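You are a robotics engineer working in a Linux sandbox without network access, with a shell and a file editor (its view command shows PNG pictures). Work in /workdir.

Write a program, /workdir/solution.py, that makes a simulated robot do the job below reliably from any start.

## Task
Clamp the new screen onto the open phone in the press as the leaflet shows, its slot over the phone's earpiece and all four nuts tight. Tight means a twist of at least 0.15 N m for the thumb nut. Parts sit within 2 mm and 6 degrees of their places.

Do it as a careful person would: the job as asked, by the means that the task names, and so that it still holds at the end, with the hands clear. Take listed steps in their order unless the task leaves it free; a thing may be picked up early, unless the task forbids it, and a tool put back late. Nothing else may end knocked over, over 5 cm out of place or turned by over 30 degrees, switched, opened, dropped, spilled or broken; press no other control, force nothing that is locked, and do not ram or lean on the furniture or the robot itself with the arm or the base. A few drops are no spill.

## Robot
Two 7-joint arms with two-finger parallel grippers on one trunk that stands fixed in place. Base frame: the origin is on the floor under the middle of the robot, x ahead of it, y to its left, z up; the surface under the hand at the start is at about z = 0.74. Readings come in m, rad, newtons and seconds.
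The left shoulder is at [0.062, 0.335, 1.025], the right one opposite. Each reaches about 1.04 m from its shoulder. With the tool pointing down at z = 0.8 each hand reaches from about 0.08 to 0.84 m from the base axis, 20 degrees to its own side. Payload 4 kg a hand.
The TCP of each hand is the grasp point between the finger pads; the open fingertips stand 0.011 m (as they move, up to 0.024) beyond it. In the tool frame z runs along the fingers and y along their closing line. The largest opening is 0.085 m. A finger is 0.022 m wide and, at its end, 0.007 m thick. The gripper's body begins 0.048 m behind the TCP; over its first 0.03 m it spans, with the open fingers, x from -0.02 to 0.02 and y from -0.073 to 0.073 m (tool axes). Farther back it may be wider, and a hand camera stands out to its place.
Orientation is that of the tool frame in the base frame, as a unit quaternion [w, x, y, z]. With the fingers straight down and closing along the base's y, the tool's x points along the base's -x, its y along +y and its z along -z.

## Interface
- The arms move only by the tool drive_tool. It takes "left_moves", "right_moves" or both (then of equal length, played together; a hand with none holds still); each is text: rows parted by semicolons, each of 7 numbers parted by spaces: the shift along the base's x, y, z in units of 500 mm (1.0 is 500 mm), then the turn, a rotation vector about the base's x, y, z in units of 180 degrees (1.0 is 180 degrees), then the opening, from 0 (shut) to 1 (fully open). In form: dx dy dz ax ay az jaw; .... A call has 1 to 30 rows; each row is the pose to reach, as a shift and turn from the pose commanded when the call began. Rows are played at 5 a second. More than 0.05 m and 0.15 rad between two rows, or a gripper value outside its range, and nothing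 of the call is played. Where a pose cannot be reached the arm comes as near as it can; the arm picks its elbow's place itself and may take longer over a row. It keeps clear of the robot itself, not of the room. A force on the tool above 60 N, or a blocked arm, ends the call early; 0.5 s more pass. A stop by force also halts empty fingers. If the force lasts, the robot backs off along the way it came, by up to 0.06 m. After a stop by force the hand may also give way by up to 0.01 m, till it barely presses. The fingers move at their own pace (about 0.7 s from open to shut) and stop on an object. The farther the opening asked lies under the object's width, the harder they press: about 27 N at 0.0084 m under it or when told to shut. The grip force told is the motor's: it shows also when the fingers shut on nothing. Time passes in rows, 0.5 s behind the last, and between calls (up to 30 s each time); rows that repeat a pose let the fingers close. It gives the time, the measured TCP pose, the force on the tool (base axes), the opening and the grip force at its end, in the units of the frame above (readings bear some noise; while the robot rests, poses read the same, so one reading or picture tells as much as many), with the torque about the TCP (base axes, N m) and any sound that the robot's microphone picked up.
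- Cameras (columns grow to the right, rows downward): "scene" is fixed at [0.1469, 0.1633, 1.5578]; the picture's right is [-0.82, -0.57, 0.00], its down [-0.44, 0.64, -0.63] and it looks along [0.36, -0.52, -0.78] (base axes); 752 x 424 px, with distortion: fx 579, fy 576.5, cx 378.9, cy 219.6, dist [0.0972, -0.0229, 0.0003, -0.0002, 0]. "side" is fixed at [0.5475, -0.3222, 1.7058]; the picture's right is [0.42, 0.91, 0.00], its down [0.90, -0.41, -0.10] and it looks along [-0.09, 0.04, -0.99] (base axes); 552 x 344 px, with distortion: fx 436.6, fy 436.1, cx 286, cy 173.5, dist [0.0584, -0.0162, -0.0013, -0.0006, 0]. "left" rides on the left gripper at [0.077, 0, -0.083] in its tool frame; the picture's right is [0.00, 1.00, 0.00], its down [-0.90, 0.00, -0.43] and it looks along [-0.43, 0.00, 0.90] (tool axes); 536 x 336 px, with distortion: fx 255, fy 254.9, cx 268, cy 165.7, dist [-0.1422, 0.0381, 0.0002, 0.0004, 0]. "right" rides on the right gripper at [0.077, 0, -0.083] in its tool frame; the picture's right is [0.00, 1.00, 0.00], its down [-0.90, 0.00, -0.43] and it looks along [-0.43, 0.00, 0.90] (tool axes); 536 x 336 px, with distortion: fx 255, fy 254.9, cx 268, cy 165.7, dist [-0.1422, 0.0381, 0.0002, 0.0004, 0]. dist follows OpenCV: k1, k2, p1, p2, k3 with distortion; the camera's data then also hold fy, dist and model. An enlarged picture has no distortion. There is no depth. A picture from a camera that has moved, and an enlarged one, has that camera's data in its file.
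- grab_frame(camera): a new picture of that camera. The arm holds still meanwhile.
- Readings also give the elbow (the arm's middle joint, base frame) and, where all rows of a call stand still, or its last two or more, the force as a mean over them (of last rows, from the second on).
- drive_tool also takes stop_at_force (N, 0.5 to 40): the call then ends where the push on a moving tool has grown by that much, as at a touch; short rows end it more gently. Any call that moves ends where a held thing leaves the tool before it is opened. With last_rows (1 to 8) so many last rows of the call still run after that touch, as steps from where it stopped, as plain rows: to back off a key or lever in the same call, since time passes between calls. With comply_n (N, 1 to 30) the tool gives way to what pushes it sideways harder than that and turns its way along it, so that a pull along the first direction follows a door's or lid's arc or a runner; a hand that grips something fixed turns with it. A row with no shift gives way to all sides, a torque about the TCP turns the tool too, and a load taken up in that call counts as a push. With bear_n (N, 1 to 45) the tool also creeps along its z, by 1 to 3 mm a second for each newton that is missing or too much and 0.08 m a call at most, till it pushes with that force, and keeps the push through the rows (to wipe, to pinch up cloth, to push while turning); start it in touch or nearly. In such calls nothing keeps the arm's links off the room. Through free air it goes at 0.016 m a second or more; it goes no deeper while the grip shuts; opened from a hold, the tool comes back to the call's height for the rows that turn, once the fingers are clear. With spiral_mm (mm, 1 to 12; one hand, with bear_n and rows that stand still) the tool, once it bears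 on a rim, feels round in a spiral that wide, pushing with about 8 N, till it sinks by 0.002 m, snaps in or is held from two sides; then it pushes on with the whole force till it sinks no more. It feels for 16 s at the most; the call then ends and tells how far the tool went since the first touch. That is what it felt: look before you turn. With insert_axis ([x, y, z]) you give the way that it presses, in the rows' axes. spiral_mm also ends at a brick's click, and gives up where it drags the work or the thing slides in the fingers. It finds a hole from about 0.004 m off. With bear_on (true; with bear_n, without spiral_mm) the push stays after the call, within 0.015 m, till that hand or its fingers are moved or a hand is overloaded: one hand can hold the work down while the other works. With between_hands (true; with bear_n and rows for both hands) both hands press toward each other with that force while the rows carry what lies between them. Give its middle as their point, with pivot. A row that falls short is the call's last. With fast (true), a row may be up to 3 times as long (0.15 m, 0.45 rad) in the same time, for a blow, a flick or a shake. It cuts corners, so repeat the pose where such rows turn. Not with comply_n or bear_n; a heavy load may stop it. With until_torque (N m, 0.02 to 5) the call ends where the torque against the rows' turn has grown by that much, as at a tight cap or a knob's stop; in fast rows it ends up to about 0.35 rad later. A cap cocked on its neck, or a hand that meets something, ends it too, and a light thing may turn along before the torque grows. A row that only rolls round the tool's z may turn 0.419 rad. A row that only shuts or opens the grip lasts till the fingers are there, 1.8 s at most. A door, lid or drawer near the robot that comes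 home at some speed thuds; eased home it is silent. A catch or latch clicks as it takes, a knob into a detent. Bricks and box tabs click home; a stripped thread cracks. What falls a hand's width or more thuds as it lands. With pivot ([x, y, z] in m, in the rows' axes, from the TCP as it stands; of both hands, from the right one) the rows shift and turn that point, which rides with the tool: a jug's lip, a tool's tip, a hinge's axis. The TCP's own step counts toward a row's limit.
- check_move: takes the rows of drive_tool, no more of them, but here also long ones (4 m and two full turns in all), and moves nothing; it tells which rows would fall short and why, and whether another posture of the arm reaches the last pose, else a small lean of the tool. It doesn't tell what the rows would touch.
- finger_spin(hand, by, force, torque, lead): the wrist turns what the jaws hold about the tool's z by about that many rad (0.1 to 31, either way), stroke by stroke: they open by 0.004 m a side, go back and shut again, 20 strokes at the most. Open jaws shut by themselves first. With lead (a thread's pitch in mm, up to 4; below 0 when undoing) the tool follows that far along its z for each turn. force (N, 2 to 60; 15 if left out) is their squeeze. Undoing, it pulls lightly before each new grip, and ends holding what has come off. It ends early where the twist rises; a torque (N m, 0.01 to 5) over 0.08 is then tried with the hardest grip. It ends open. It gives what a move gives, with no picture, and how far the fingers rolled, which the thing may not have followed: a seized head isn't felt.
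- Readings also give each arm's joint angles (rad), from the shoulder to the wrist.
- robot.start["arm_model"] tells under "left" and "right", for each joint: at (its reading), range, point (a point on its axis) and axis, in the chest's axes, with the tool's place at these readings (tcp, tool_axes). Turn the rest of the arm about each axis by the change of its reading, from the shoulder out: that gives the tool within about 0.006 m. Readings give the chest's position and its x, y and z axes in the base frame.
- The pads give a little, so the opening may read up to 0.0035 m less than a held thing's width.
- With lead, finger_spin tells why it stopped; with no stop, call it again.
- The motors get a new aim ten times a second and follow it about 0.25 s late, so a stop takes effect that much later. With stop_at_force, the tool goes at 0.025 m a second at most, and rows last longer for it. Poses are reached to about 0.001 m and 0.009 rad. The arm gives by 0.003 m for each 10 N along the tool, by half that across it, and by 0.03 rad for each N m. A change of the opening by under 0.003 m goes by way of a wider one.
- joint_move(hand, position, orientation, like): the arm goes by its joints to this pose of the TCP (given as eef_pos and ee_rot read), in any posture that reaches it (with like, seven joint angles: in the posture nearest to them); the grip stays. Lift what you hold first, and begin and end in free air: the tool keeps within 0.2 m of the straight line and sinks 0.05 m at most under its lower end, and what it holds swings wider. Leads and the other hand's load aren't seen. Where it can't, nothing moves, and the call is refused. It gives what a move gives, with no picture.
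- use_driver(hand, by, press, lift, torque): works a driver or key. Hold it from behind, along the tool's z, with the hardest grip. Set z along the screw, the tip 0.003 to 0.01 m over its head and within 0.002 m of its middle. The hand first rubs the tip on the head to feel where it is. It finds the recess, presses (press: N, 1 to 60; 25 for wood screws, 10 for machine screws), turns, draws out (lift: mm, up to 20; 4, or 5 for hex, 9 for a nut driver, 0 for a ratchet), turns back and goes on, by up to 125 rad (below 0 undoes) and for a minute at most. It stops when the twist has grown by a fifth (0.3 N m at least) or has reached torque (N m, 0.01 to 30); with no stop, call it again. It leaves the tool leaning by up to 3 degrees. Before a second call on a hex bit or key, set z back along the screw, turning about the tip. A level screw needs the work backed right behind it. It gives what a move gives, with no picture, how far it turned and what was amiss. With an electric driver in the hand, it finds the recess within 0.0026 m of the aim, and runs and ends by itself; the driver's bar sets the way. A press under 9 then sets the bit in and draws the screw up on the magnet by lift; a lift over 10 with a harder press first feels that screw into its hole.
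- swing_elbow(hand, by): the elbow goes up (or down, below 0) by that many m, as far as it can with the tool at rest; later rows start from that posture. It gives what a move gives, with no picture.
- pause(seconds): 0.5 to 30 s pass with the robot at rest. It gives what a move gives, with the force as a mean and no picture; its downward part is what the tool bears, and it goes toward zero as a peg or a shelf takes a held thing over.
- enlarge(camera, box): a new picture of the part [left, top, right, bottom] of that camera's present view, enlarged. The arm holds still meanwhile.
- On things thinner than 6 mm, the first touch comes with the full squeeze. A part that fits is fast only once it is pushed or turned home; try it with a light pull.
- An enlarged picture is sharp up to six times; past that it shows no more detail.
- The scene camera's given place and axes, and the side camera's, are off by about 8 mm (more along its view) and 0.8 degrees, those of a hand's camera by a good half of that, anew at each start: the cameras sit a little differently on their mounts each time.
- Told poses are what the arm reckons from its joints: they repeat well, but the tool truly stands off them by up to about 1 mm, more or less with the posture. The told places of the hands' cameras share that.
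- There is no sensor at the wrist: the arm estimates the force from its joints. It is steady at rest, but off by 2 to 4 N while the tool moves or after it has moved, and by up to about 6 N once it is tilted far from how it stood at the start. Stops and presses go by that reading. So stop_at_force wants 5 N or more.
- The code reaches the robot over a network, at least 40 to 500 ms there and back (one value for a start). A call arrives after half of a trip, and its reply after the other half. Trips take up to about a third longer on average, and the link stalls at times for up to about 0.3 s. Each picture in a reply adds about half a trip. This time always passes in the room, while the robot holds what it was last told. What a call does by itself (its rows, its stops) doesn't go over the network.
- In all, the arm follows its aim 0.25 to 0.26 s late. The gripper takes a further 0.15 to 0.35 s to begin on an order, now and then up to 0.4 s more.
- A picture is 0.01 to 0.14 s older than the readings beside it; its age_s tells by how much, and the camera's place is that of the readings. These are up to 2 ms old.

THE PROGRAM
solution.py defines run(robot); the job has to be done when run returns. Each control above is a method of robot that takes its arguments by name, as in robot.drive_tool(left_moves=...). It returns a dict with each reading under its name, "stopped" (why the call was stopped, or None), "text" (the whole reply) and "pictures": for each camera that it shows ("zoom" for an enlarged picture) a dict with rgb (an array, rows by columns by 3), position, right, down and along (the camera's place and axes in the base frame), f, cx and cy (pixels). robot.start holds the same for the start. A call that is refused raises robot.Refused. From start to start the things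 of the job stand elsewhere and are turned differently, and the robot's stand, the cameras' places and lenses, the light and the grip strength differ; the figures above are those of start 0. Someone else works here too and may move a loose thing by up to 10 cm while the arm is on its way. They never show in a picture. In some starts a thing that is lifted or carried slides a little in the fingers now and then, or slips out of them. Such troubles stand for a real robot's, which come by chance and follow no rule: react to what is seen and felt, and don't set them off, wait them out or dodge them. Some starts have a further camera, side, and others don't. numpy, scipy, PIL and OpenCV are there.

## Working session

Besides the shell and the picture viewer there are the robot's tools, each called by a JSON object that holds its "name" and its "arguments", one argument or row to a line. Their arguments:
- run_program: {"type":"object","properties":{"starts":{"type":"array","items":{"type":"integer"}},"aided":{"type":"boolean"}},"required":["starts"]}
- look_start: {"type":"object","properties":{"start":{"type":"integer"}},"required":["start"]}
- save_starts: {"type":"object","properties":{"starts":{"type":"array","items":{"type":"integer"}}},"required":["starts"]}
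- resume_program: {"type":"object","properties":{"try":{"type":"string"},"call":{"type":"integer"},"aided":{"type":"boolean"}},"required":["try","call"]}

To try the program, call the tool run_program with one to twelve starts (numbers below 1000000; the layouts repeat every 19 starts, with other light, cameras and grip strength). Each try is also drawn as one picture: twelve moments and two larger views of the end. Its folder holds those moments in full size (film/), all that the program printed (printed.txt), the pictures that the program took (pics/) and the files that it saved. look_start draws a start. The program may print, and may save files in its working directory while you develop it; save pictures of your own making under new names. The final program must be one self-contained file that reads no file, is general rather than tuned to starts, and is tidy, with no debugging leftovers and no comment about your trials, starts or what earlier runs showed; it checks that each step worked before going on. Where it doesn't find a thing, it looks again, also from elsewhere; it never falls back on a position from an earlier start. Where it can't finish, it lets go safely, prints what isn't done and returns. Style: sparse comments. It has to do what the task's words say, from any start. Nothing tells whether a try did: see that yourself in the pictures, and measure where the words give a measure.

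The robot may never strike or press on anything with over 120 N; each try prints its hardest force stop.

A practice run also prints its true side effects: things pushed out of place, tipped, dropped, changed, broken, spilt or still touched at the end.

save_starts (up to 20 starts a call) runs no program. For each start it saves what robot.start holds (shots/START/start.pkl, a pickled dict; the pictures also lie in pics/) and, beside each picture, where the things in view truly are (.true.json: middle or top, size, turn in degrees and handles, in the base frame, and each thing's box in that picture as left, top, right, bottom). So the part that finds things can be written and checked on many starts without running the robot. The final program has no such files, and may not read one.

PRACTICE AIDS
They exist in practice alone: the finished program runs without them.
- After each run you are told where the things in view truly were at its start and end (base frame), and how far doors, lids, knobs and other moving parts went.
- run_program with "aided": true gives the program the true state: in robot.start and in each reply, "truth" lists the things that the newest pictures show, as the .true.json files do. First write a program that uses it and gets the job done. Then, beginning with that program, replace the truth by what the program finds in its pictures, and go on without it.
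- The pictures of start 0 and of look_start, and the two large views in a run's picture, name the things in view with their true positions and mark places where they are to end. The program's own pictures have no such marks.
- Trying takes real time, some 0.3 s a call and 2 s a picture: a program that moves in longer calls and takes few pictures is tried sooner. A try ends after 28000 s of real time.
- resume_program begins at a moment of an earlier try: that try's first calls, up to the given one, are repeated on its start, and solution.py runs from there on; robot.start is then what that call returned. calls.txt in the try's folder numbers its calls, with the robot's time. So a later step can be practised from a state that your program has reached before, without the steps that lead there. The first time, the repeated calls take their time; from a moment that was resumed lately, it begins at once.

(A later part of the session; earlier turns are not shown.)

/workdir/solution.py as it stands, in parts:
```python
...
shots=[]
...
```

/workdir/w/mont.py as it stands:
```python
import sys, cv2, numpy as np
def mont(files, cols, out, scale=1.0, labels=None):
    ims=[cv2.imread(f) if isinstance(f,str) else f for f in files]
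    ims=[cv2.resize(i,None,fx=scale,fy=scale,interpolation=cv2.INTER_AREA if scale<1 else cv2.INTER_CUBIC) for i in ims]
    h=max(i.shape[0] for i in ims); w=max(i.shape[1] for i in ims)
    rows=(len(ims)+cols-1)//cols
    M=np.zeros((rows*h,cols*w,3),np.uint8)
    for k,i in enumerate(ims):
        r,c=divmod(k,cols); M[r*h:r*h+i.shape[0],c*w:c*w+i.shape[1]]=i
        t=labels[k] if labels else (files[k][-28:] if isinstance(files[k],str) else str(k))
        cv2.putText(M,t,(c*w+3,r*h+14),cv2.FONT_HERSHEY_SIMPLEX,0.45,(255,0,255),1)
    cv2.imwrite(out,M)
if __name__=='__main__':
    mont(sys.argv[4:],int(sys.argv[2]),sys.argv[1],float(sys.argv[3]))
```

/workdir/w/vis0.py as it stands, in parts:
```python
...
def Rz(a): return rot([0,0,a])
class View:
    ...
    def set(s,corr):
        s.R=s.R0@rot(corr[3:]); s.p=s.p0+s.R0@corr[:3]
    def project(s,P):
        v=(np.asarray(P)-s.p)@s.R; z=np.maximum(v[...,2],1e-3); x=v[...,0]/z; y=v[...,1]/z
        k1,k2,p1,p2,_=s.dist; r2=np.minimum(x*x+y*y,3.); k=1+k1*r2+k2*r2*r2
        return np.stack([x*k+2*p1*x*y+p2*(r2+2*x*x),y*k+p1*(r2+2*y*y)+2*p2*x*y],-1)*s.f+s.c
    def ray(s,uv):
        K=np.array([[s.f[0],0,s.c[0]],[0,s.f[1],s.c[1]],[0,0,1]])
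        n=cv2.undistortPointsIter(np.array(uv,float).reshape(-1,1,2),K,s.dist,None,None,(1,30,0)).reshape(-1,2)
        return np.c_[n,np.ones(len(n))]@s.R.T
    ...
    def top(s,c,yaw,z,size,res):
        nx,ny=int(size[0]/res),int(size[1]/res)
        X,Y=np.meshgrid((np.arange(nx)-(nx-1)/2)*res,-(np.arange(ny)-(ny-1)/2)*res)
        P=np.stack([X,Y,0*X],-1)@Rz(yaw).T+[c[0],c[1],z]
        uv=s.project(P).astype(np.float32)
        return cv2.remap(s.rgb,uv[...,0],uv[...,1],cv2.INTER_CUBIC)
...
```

View /workdir/w/a.png

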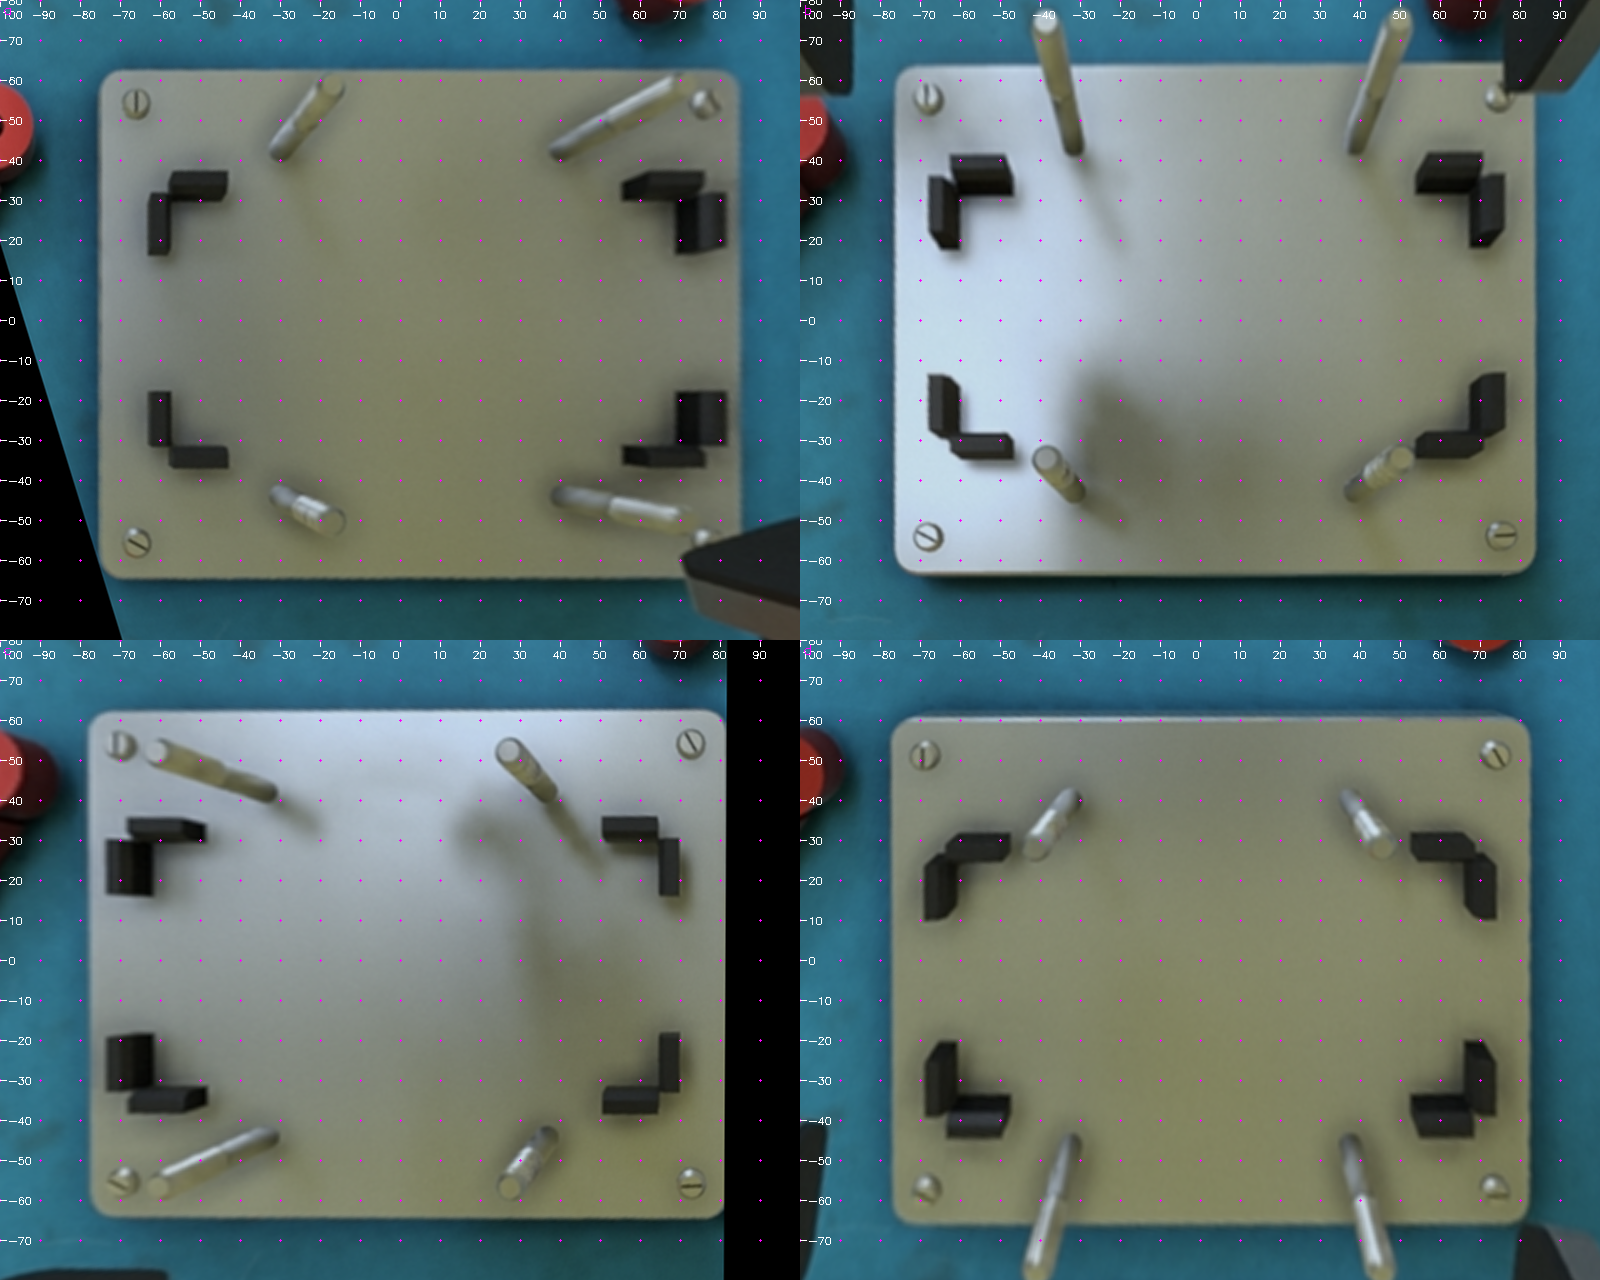

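```bash
cd /workdir; cat >> w/vis0.py <<'EOF'

def seg(a,b,n,m=0.15):
    a=np.array(a,float); b=np.array(b,float); t=np.linspace(m,1-m,n)[:,None]
    return a+(b-a)*t, np.tile((b-a)/np.linalg.norm(b-a),(n,1))
def prism_sil(prof,x0,x1,cam,M):
    # prof: convex polygon (y,z) ccw, extruded along x; M maps local->press frame
    out=[]; prof=np.array(prof); k=len(prof)
    ns=[np.array([0,(prof[(i+1)%k]-prof[i])[1],-(prof[(i+1)%k]-prof[i])[0]]) for i in range(k)]
    ns=[n/np.linalg.norm(n) for n in ns]
    for i in range(k):
        P,T=seg([x0,*prof[i]],[x1,*prof[i]],10); out.append((P,T,ns[i-1],ns[i]))
        for x,sx in((x0,-1),(x1,1)):
            P,T=seg([x,*prof[i]],[x,*prof[(i+1)%k]],3,0.25); out.append((P,T,ns[i],np.array([sx,0,0.])))
    P=np.vstack([o[0] for o in out])@M.T; T=np.vstack([o[1] for o in out])@M.T
    N1=np.vstack([np.tile(o[2],(len(o[0]),1)) for o in out])@M.T; N2=np.vstack([np.tile(o[3],(len(o[0]),1)) for o in out])@M.T
    v=cam-P; vis=((N1*v).sum(1)>0)!=((N2*v).sum(1)>0)
    return P,T,N1+N2,vis
def rrect(hx,hy,r,z,c=(0,0),n=(30,24,4)):
    P=[];O=[]
    for sx in(-1,1):
        for t in np.linspace(-1,1,n[1]): P.append([sx*hx,t*(hy-r)*.95]);O.append([sx,0])
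        for t in np.linspace(-1,1,n[0]): P.append([t*(hx-r)*.95,sx*hy]);O.append([0,sx])
        for sy in(-1,1):
            for a in (np.arange(n[2])+.5)/max(n[2],1)*np.pi/2:
                o=np.array([sx*np.cos(a),sy*np.sin(a)]);P.append([sx*(hx-r),sy*(hy-r)]+r*o);O.append(o)
    P=np.array(P)+c;O=np.array(O,float)
    return np.c_[P,np.full(len(P),z)],np.c_[-O[:,1],O[:,0],0*O[:,0]],np.c_[O,0*O[:,0]]
def circle(c,r,z,n=24):
    a=np.arange(n)*2*np.pi/n;O=np.c_[np.cos(a),np.sin(a),0*a]
    return np.array([c[0],c[1],z])+r*O,np.c_[-O[:,1],O[:,0],0*a],O
def measure(v,P,T,O,W,rng,thr=4.0):
    # W: (N,3) colour weights of outward gradient, or nan row -> magnitude
    uv=v.project(P); t=v.project(P+1e-4*T)-uv; t/=np.linalg.norm(t,axis=1)[:,None]+1e-12
    n=np.c_[t[:,1],-t[:,0]]; n*=np.sign(((v.project(P+1e-4*O)-uv)*n).sum(1))[:,None]
    s=np.arange(-rng-1,rng+1.01,0.5)
    Q=uv[:,None]+s[None,:,None]*n[:,None]
    prof=np.stack([map_coordinates(v.img[...,c],[Q[...,1],Q[...,0]],order=1,mode='nearest') for c in range(3)],-1)
    G=prof[:,2:]-prof[:,:-2]
    g=np.where(np.isnan(W[:,:1]),np.linalg.norm(G,axis=2)/1.7,(G*np.nan_to_num(W)[:,None]).sum(2))
    k=np.argmax(g[:,1:-1],1)+1; i=np.arange(len(P))
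    a,b,c=g[i,k-1],g[i,k],g[i,k+1]
    d=s[1:-1][k]+0.5*0.5*(a-c)/np.minimum(a-2*b+c,-1e-6)
    h,w=v.img.shape[:2]
    ok=(b>thr)&(b>=a)&(b>=c)&(uv[:,0]>rng+2)&(uv[:,0]<w-rng-3)&(uv[:,1]>rng+2)&(uv[:,1]<h-rng-3)
    return uv+d[:,None]*n,n,ok
def bundle(views,model,par,free,ranges,out=None,prior={}):
    # model(par,view,k)-> list of (P,T,O,vis,W,name) in world
    for rng in ranges:
        meas=[]
        for k,v in enumerate(views):
            v.set(np.array([par['c%d'%i] for i in range(6)]))
            m=[]
            for P,T,O,vis,W,name in model(par,v,k):
                px=v.f[0]/np.linalg.norm(P.mean(0)-v.p)
                q,n,ok=measure(v,P,T,O,np.tile(W,(len(P),1)),max(1.5,rng*px)); m.append((q,n,ok&vis,name))
            meas.append(m)
        def res(x,detail=False):
            p=dict(par); p.update(zip(free,x)); R=[]
            for k,v in enumerate(views):
                v.set(np.array([p['c%d'%i] for i in range(6)]))
                for (P,T,O,vis,W,name),(q,n,ok,_) in zip(model(p,v,k),meas[k]):
                    r=((v.project(P[ok])-q[ok]-p.get('half',0))*n[ok]).sum(1)+p.get('b_'+name,0)
                    R.append((name,r) if detail else r)
            if detail: return R
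            return np.concatenate(R+[np.array([(p[k]-m)/s for k,(m,s) in prior.items()])])
        x=np.array([par[k] for k in free])
        for it in range(3):
            r=res(x); J=np.stack([(res(x+1e-6*np.eye(len(x))[i])-r)/1e-6 for i in range(len(x))],1)
            sc=max(0.15,1.5*np.median(np.abs(r)))*2; w=1/(1+(r/sc)**2); 
            if prior: w[-len(prior):]=1
            H=J.T@(J*w[:,None]); x=x-np.linalg.solve(H+1e-9*np.diag(np.diag(H))+1e-6*np.eye(len(x)),J.T@(w*r))
        par.update(zip(free,x))
    D=res(x,True); names=sorted({n for n,_ in D})
    print({n:(len(r:=np.concatenate([a for m,a in D if m==n])),round(float(np.median(r)),2),round(float(np.median(np.abs(r))),2)) for n in names})
    print(' '.join('%s=%.2f'%(k,par[k]*(1 if k[:2] in('b_','ha') else 1000)) for k in free))
    if out:
        ims=[]
        for k,v in enumerate(views):
            im=cv2.resize(v.rgb[:,:,::-1],None,fx=2,fy=2,interpolation=cv2.INTER_CUBIC)
            for (P,T,O,vis,W,name),(q,n,ok,_) in zip(model(par,v,k),meas[k]):
                for u,o in zip(v.project(P[vis])-par.get('half',0),ok[vis]):
                    if np.abs(u).max()<2000: cv2.circle(im,tuple(np.round((u*2+.5)*16).astype(int)),16,(0,255,0) if o else (0,0,255),-1,cv2.LINE_AA,4)
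            ims.append(im)
        return ims
LUM=np.array([1,1,1])/3.; ANY=np.full(3,np.nan)
EOF
cat > w/fitpress.py <<'EOF'
import pickle,sys
sys.path.insert(0,'w')
from mont import mont
from vis0 import *
S=pickle.load(open('runs/005_start9/shots.pkl','rb'))
par=dict(x=0.571,y=-0.3035,z=0.754,yaw=0.,hx=0.080,hy=0.063,r=0.005,gy=0.030,gx=0.062,gt=0.005,gh=0.010,ch=0.002,cv=0.002,a0=0.0505,a1=0.062,b0=0.017,b1=0.030,
  sx=0.035,sy=0.0425,sr=0.003,sh=0.036,tr=0.002,mid=0.018,half=0.,b_guide=0.,b_plate=0.,b_stud=0.)
par.update(a0=0.048,b0=0.016,gx=0.062)
par.update({'c%d'%i:0. for i in range(6)})
def model(p,v,k):
    R=Rz(p['yaw']); t=np.array([p['x'],p['y'],p['z']]); cam=(v.p-t)@R; out=[]
    G=[]
    for sx in(-1,1):
        for sy in(-1,1):
            for g,a,b,M in((p['gy'],p['a0'],p['a1'],np.diag([sx,sy,1.])),(p['gx'],p['b0'],p['b1'],np.array([[0,sx,0],[sy,0,0],[0,0,1.]]))):
                prof=[(g,0),(g+p['gt'],0),(g+p['gt'],p['gh']),(g+p['ch'],p['gh']),(g,p['gh']-p['cv'])]
                G.append(prism_sil(prof,a,b,cam,M))
    out.append(tuple(np.concatenate([g[i] for g in G]) for i in range(4))+(LUM,'guide'))
    P,T,O=rrect(p['hx'],p['hy'],p['r'],0.); out.append((P,T,O,((cam-P)*O).sum(1)<0,np.array([-1,0,0.]),'plate'))
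    if STUD:
      for sx in(-1,1):
        for sy in(-1,1):
            c=np.array([sx*p['sx'],sy*p['sy'],0]); d=cam-c; d[2]=0; L=np.linalg.norm(d); d/=L; e=np.array([-d[1],d[0],0]); a=p['sr']/L
            for sg in(-1,1):
                o=d*a+sg*e*np.sqrt(1-a*a); P,T=seg(c+o*p['sr']+[0,0,.002],c+o*p['sr']+[0,0,0.03],10,0); out.append((P,T,np.tile(o,(10,1)),np.ones(10,bool),ANY,'stud'))
            if STUD>1:
                P,T,O=circle(c,p['tr'],p['sh']); out.append((P,T,O,np.ones(len(P),bool),ANY,'tip'))
    return [(P@R.T+t,T@R.T,O@R.T,vis,W,n) for P,T,O,vis,W,n in out]
C=['c%d'%i for i in range(6)]
STUD=0
V=[View(S[i][1]) for i in (1,7,13,19)]
bundle(V,model,par,['x','y','yaw','c0','c1','c2'],[0.003,0.002,0.002])
bundle(V,model,par,['x','y','yaw']+C+['hx','hy','gx','gy','gt','gh','a0','a1','b0','b1'],[0.002,0.0015,0.001,0.001])
V=[View(S[i][1]) for i in range(27)]
F=['x','y','yaw']+C+['hx','hy','r','gx','gy','gt','gh','a0','a1','b0','b1','ch','cv','half','b_guide','b_plate']
bundle(V,model,par,F,[0.001,0.0007,0.0005])
STUD=1
ims=bundle(V,model,par,F+['sx','sy','sr','z'],[0.001,0.0007,0.0005],1)
pickle.dump(par,open('w/presspar.pkl','wb'))
# stud tips by triangulating
for i,uv in ((25,(1727-1232,343)),(26,(419,725-382)),(14,(1011-616,157))):
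    v=V[i]; d=v.ray([np.array(uv)/1.15])[0]
    best=[]
    for sx in(-1,1):
        for sy in(-1,1):
            c=Rz(par['yaw'])@[sx*par['sx'],sy*par['sy'],0]+[par['x'],par['y'],par['z']]
            t=(c-v.p)[:2]@d[:2]/(d[:2]@d[:2]); q=v.p+t*d; best.append((np.linalg.norm((q-c)[:2]),q[2]-par['z']))
    print(min(best))
mont([ims[i] for i in (13,14,25,26)],2,'w/a.png',0.8,list('abcd'))
EOF
time python3 w/fitpress.py
```

```text
{'guide': (1068, 0.69, 0.73), 'plate': (360, 0.38, 0.47)}
x=571.33 y=-304.23 yaw=1.01 c0=0.21 c1=-1.09 c2=1.12
{'guide': (1071, 0.0, 0.15), 'plate': (366, -0.01, 0.15)}
x=570.93 y=-304.14 yaw=-6.23 c0=0.05 c1=-2.77 c2=10.01 c3=-5.30 c4=0.59 c5=8.11 hx=75.36 hy=59.81 gx=59.79 gy=28.66 gt=4.64 gh=8.05 a0=47.22 a1=59.57 b0=16.06 b1=28.43
{'guide': (3615, 0.01, 0.21), 'plate': (1181, -0.01, 0.22)}
x=571.08 y=-304.28 yaw=-8.52 c0=-0.09 c1=-2.67 c2=5.41 c3=-4.08 c4=0.19 c5=10.41 hx=77.07 hy=61.17 r=5.48 gx=61.22 gy=29.29 gt=4.95 gh=8.40 a0=48.26 a1=61.17 b0=16.34 b1=29.24 ch=1.78 cv=1.46 half=0.44 b_guide=-0.26 b_plate=0.33
{'guide': (3618, 0.01, 0.21), 'plate': (1179, -0.01, 0.23), 'stud': (844, 0.03, 0.39)}
x=571.19 y=-304.30 yaw=-3.87 c0=-0.51 c1=-2.96 c2=4.28 c3=-4.08 c4=2.47 c5=6.39 hx=77.79 hy=61.77 r=5.55 gx=61.79 gy=29.56 gt=5.00 gh=8.48 a0=48.72 a1=61.74 b0=16.50 b1=29.51 ch=1.75 cv=1.54 half=0.43 b_guide=-0.26 b_plate=0.31 sx=34.30 sy=42.33 sr=2.87 z=753.34
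(np.float64(0.00024793572848582366), np.float64(0.03428332473099949))
(np.float64(0.00042395080731417567), np.float64(0.03427207784899644))
(np.float64(5.1066004437801115e-05), np.float64(0.03369303540960389))
real	1m2.198s
user	1m3.838s
sys	0m0.276s
```

View /workdir/w/a.png

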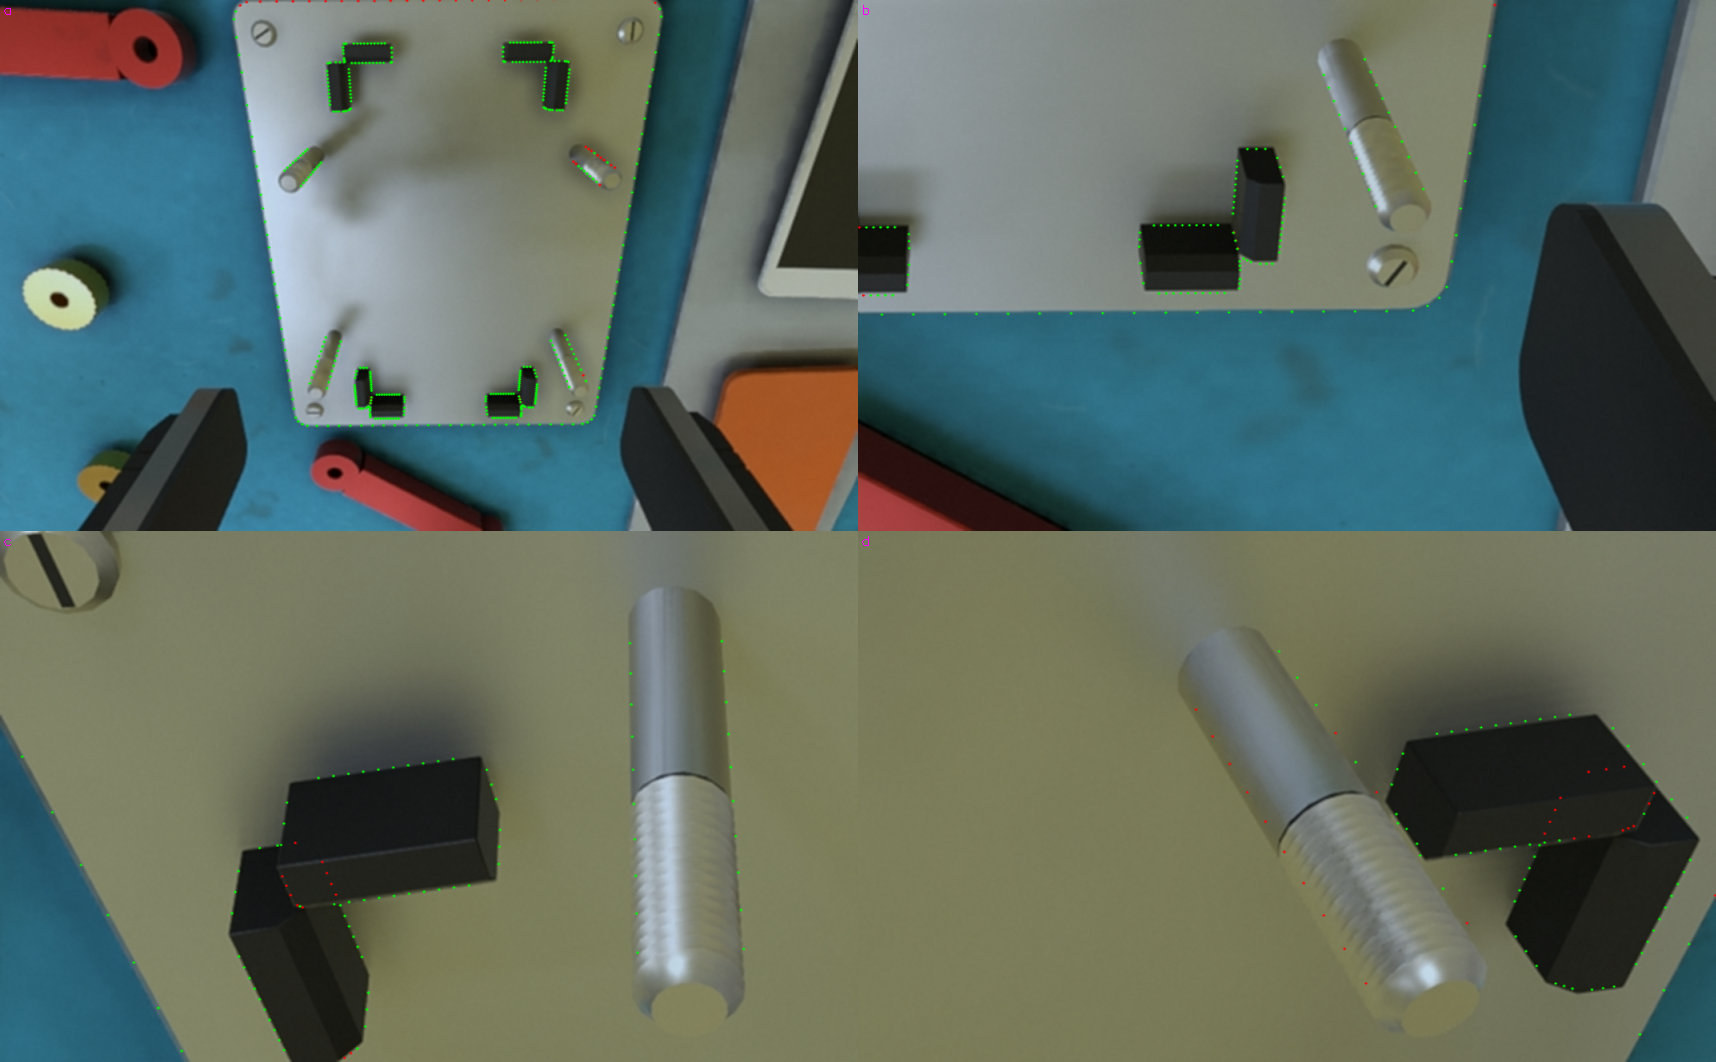

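```bash
cd /workdir; python3 - <<'EOF'
import pickle,sys,json,glob
sys.path.insert(0,'w')
from mont import mont
from vis0 import *
ims=[]
for s in range(19):
    d=pickle.load(open(f'shots/{s}/start.pkl','rb'))
    T={}
    for f in glob.glob(f'shots/{s}/pics/*.true.json'):
        for t in json.load(open(f))['things']: T[t['name']]=t
    u=T['yellow usb plug']; yaw=np.radians(u['yaw']+90)
    o=np.array(u['centre'])+Rz(yaw)@[-0.05,-0.25,0]
    print(s,u['centre'],u['yaw'],[(k,((np.array(T[k]['centre'])-o)@Rz(yaw)).round(3).tolist(),T[k].get('size')) for k in T if k in('leaflet','new screen')], 'sh',((np.array([0.06,-0.335,0])-o)@Rz(yaw)).round(3)[:2])
    im=View(d['pictures']['side'],half=.5).top(o,yaw-np.pi/2,0.742,(0.76,0.6),0.002)
    im=np.ascontiguousarray(im[:,:,::-1]); 
    for k in range(-3,4):
        for j in range(-2,3): cv2.circle(im,(190+k*50,150+j*50),2,(255,0,255),-1)
    ims.append(im)
mont(ims,5,'w/a.png',1,[str(i) for i in range(19)])
EOF
```

```text
0 [0.607, 0.053, 0.744] -90.0 [('new screen', [0.029, -0.212, 0.01], [0.055, 0.119, 0.002])] sh [-0.497 -0.138]
1 [0.657, -0.047, 0.744] -90.0 [('new screen', [0.032, -0.226, 0.01], [0.055, 0.119, 0.002])] sh [-0.547 -0.038]
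2 [0.507, -0.047, 0.744] -90.0 [('new screen', [0.036, -0.213, 0.01], [0.055, 0.119, 0.002])] sh [-0.397 -0.038]
3 [0.607, -0.047, 0.744] -90.0 [('new screen', [0.048, -0.215, 0.01], [0.055, 0.119, 0.002])] sh [-0.497 -0.038]
4 [0.707, 0.053, 0.744] -90.0 [('new screen', [0.039, -0.223, 0.01], [0.055, 0.119, 0.002])] sh [-0.597 -0.138]Traceback (most recent call last):
  File "<stdin>", line 11, in <module>
KeyError: 'yellow usb plug'
```

View /workdir/w/a.png

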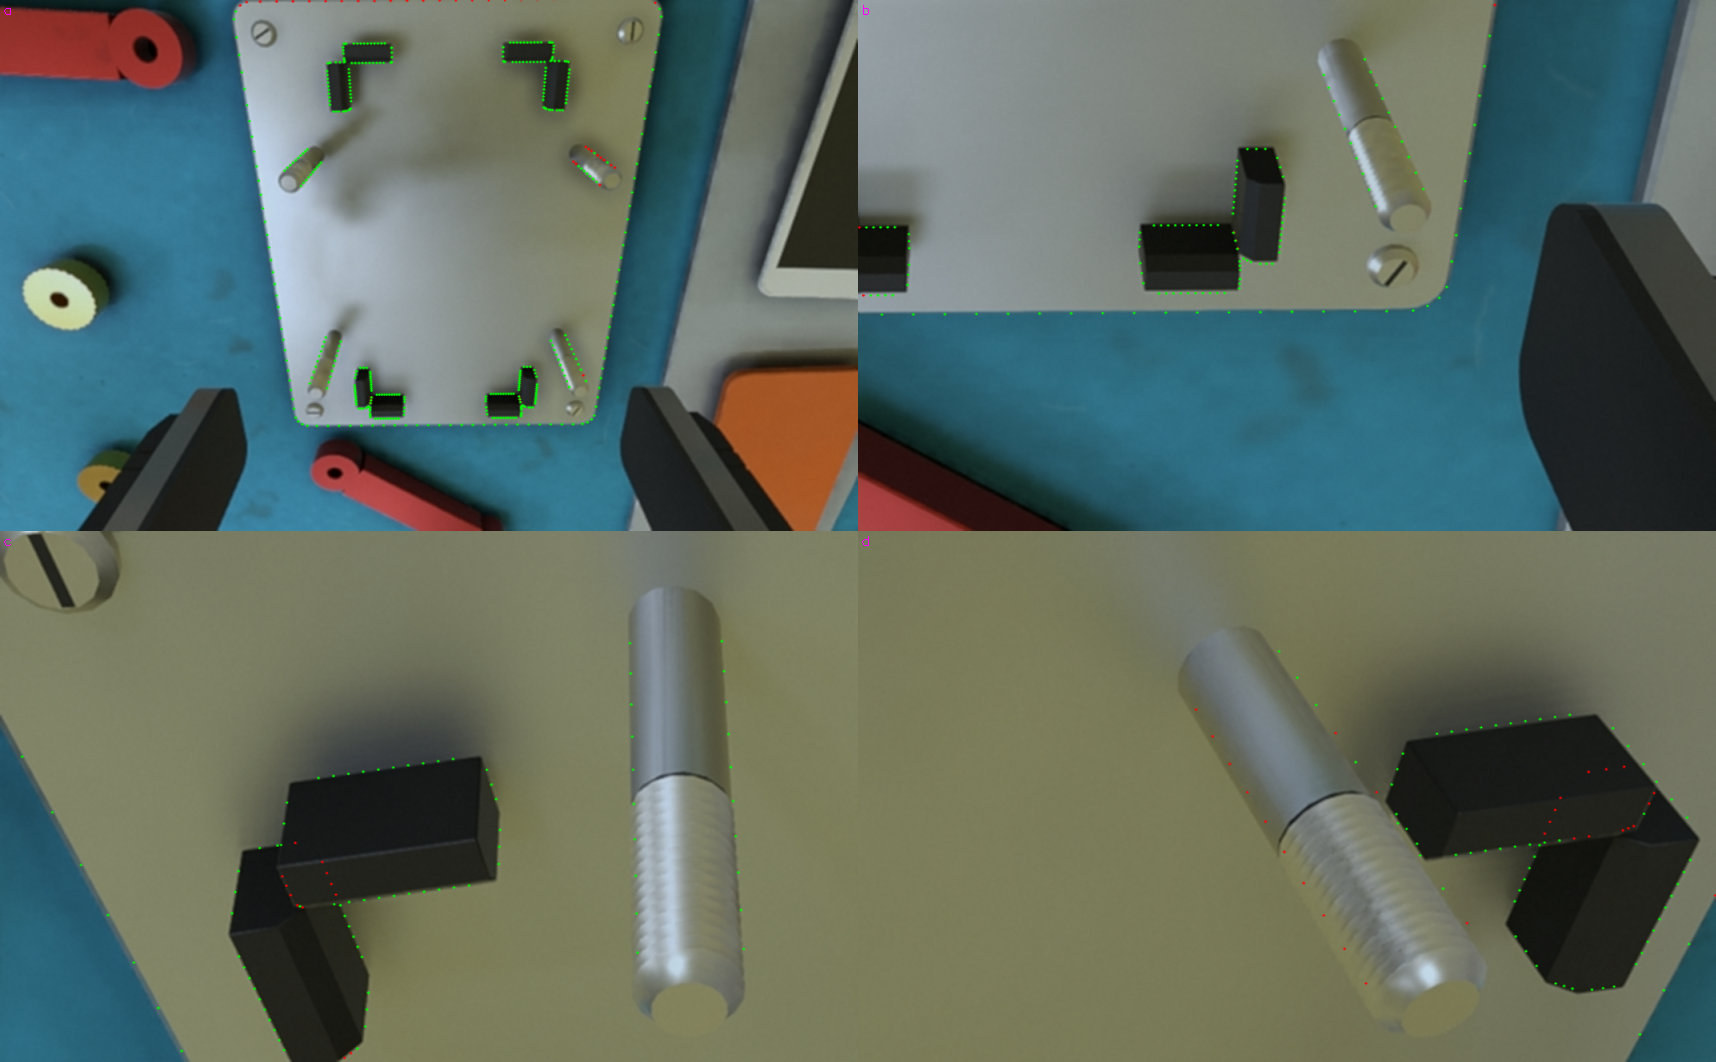

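```bash
cd /workdir; python3 - <<'EOF'
import pickle,sys,json,glob
sys.path.insert(0,'w')
from mont import mont
from vis0 import *
ims=[];B={}
for s in range(19):
    d=pickle.load(open(f'shots/{s}/start.pkl','rb'))
    T={}
    for f in glob.glob(f'shots/{s}/pics/*.true.json'):
        for t in json.load(open(f))['things']: T[t['name']]=t
    u=T.get('yellow usb plug') or dict(yaw=-90,centre=[0.707,0.053,0.744]); yaw=np.radians(u['yaw']+90)
    o=np.array(u['centre'])+Rz(yaw)@[-0.05,-0.25,0]; B[s]=(o,yaw)
    print(s,u['centre'],u['yaw'],[(k,((np.array(T[k]['centre'])-o)@Rz(yaw)).round(3).tolist(),T[k].get('size') if k=='leaflet' else '') for k in T if k in('leaflet','new screen')], 'sh',((np.array([0.06,-0.335,0])-o)@Rz(yaw)).round(3)[:2])
    im=View(d['pictures']['side'],half=.5).top(o,yaw-np.pi/2,0.742,(0.76,0.6),0.002)
    im=np.ascontiguousarray(im[:,:,::-1]); 
    for k in range(-3,4):
        for j in range(-2,3): cv2.circle(im,(190+k*50,150+j*50),2,(255,0,255),-1)
    ims.append(im)
mont(ims,5,'w/a.png',1,[str(i) for i in range(19)])
pickle.dump(B,open('w/bench.pkl','wb'))
EOF
```

```text
0 [0.607, 0.053, 0.744] -90.0 [('new screen', [0.029, -0.212, 0.01], '')] sh [-0.497 -0.138]
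1 [0.657, -0.047, 0.744] -90.0 [('new screen', [0.032, -0.226, 0.01], '')] sh [-0.547 -0.038]
2 [0.507, -0.047, 0.744] -90.0 [('new screen', [0.036, -0.213, 0.01], '')] sh [-0.397 -0.038]
3 [0.607, -0.047, 0.744] -90.0 [('new screen', [0.048, -0.215, 0.01], '')] sh [-0.497 -0.038]
4 [0.707, 0.053, 0.744] -90.0 [('new screen', [0.039, -0.223, 0.01], '')] sh [-0.597 -0.138]
5 [0.707, 0.053, 0.744] -90 [('new screen', [0.036, -0.211, 0.01], '')] sh [-0.597 -0.138]
6 [0.707, 0.053, 0.744] -90.0 [('new screen', [0.029, -0.171, 0.01], '')] sh [-0.597 -0.138]
7 [0.707, 0.053, 0.744] -90 [('new screen', [-0.012, -0.218, 0.01], '')] sh [-0.597 -0.138]
8 [0.534, 0.538, 0.744] -45.0 [('new screen', [0.024, -0.223, 0.01], '')] sh [-0.902 -0.032]
9 [0.607, 0.003, 0.744] -90.0 [('new screen', [0.054, -0.2, 0.01], '')] sh [-0.497 -0.088]
10 [0.607, 0.003, 0.744] -90.0 [('new screen', [0.046, -0.214, 0.01], '')] sh [-0.497 -0.088]
11 [0.607, 0.053, 0.744] -90.0 [('new screen', [0.03, -0.22, 0.01], '')] sh [-0.497 -0.138]
12 [0.557, 0.053, 0.744] -90.0 [('new screen', [0.032, -0.208, 0.01], ''), ('leaflet', [0.232, -0.038, 0.131], [0.42, 0.193, 0.265])] sh [-0.447 -0.138]
13 [0.557, -0.047, 0.744] -90.0 [('new screen', [0.036, -0.207, 0.01], '')] sh [-0.447 -0.038]
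14 [0.507, -0.047, 0.744] -90.0 [('new screen', [0.049, -0.21, 0.01], '')] sh [-0.397 -0.038]
15 [0.707, 0.053, 0.744] -90.0 [('new screen', [0.038, -0.177, 0.01], '')] sh [-0.597 -0.138]
16 [0.657, -0.047, 0.744] -90.0 [('new screen', [0.04, -0.21, 0.01], '')] sh [-0.547 -0.038]
17 [0.707, 0.053, 0.744] -90.0 [('new screen', [0.041, -0.172, 0.01], '')] sh [-0.597 -0.138]
18 [0.607, 0.053, 0.744] -90.0 [('new screen', [0.054, -0.183, 0.01], '')] sh [-0.497 -0.138]
```

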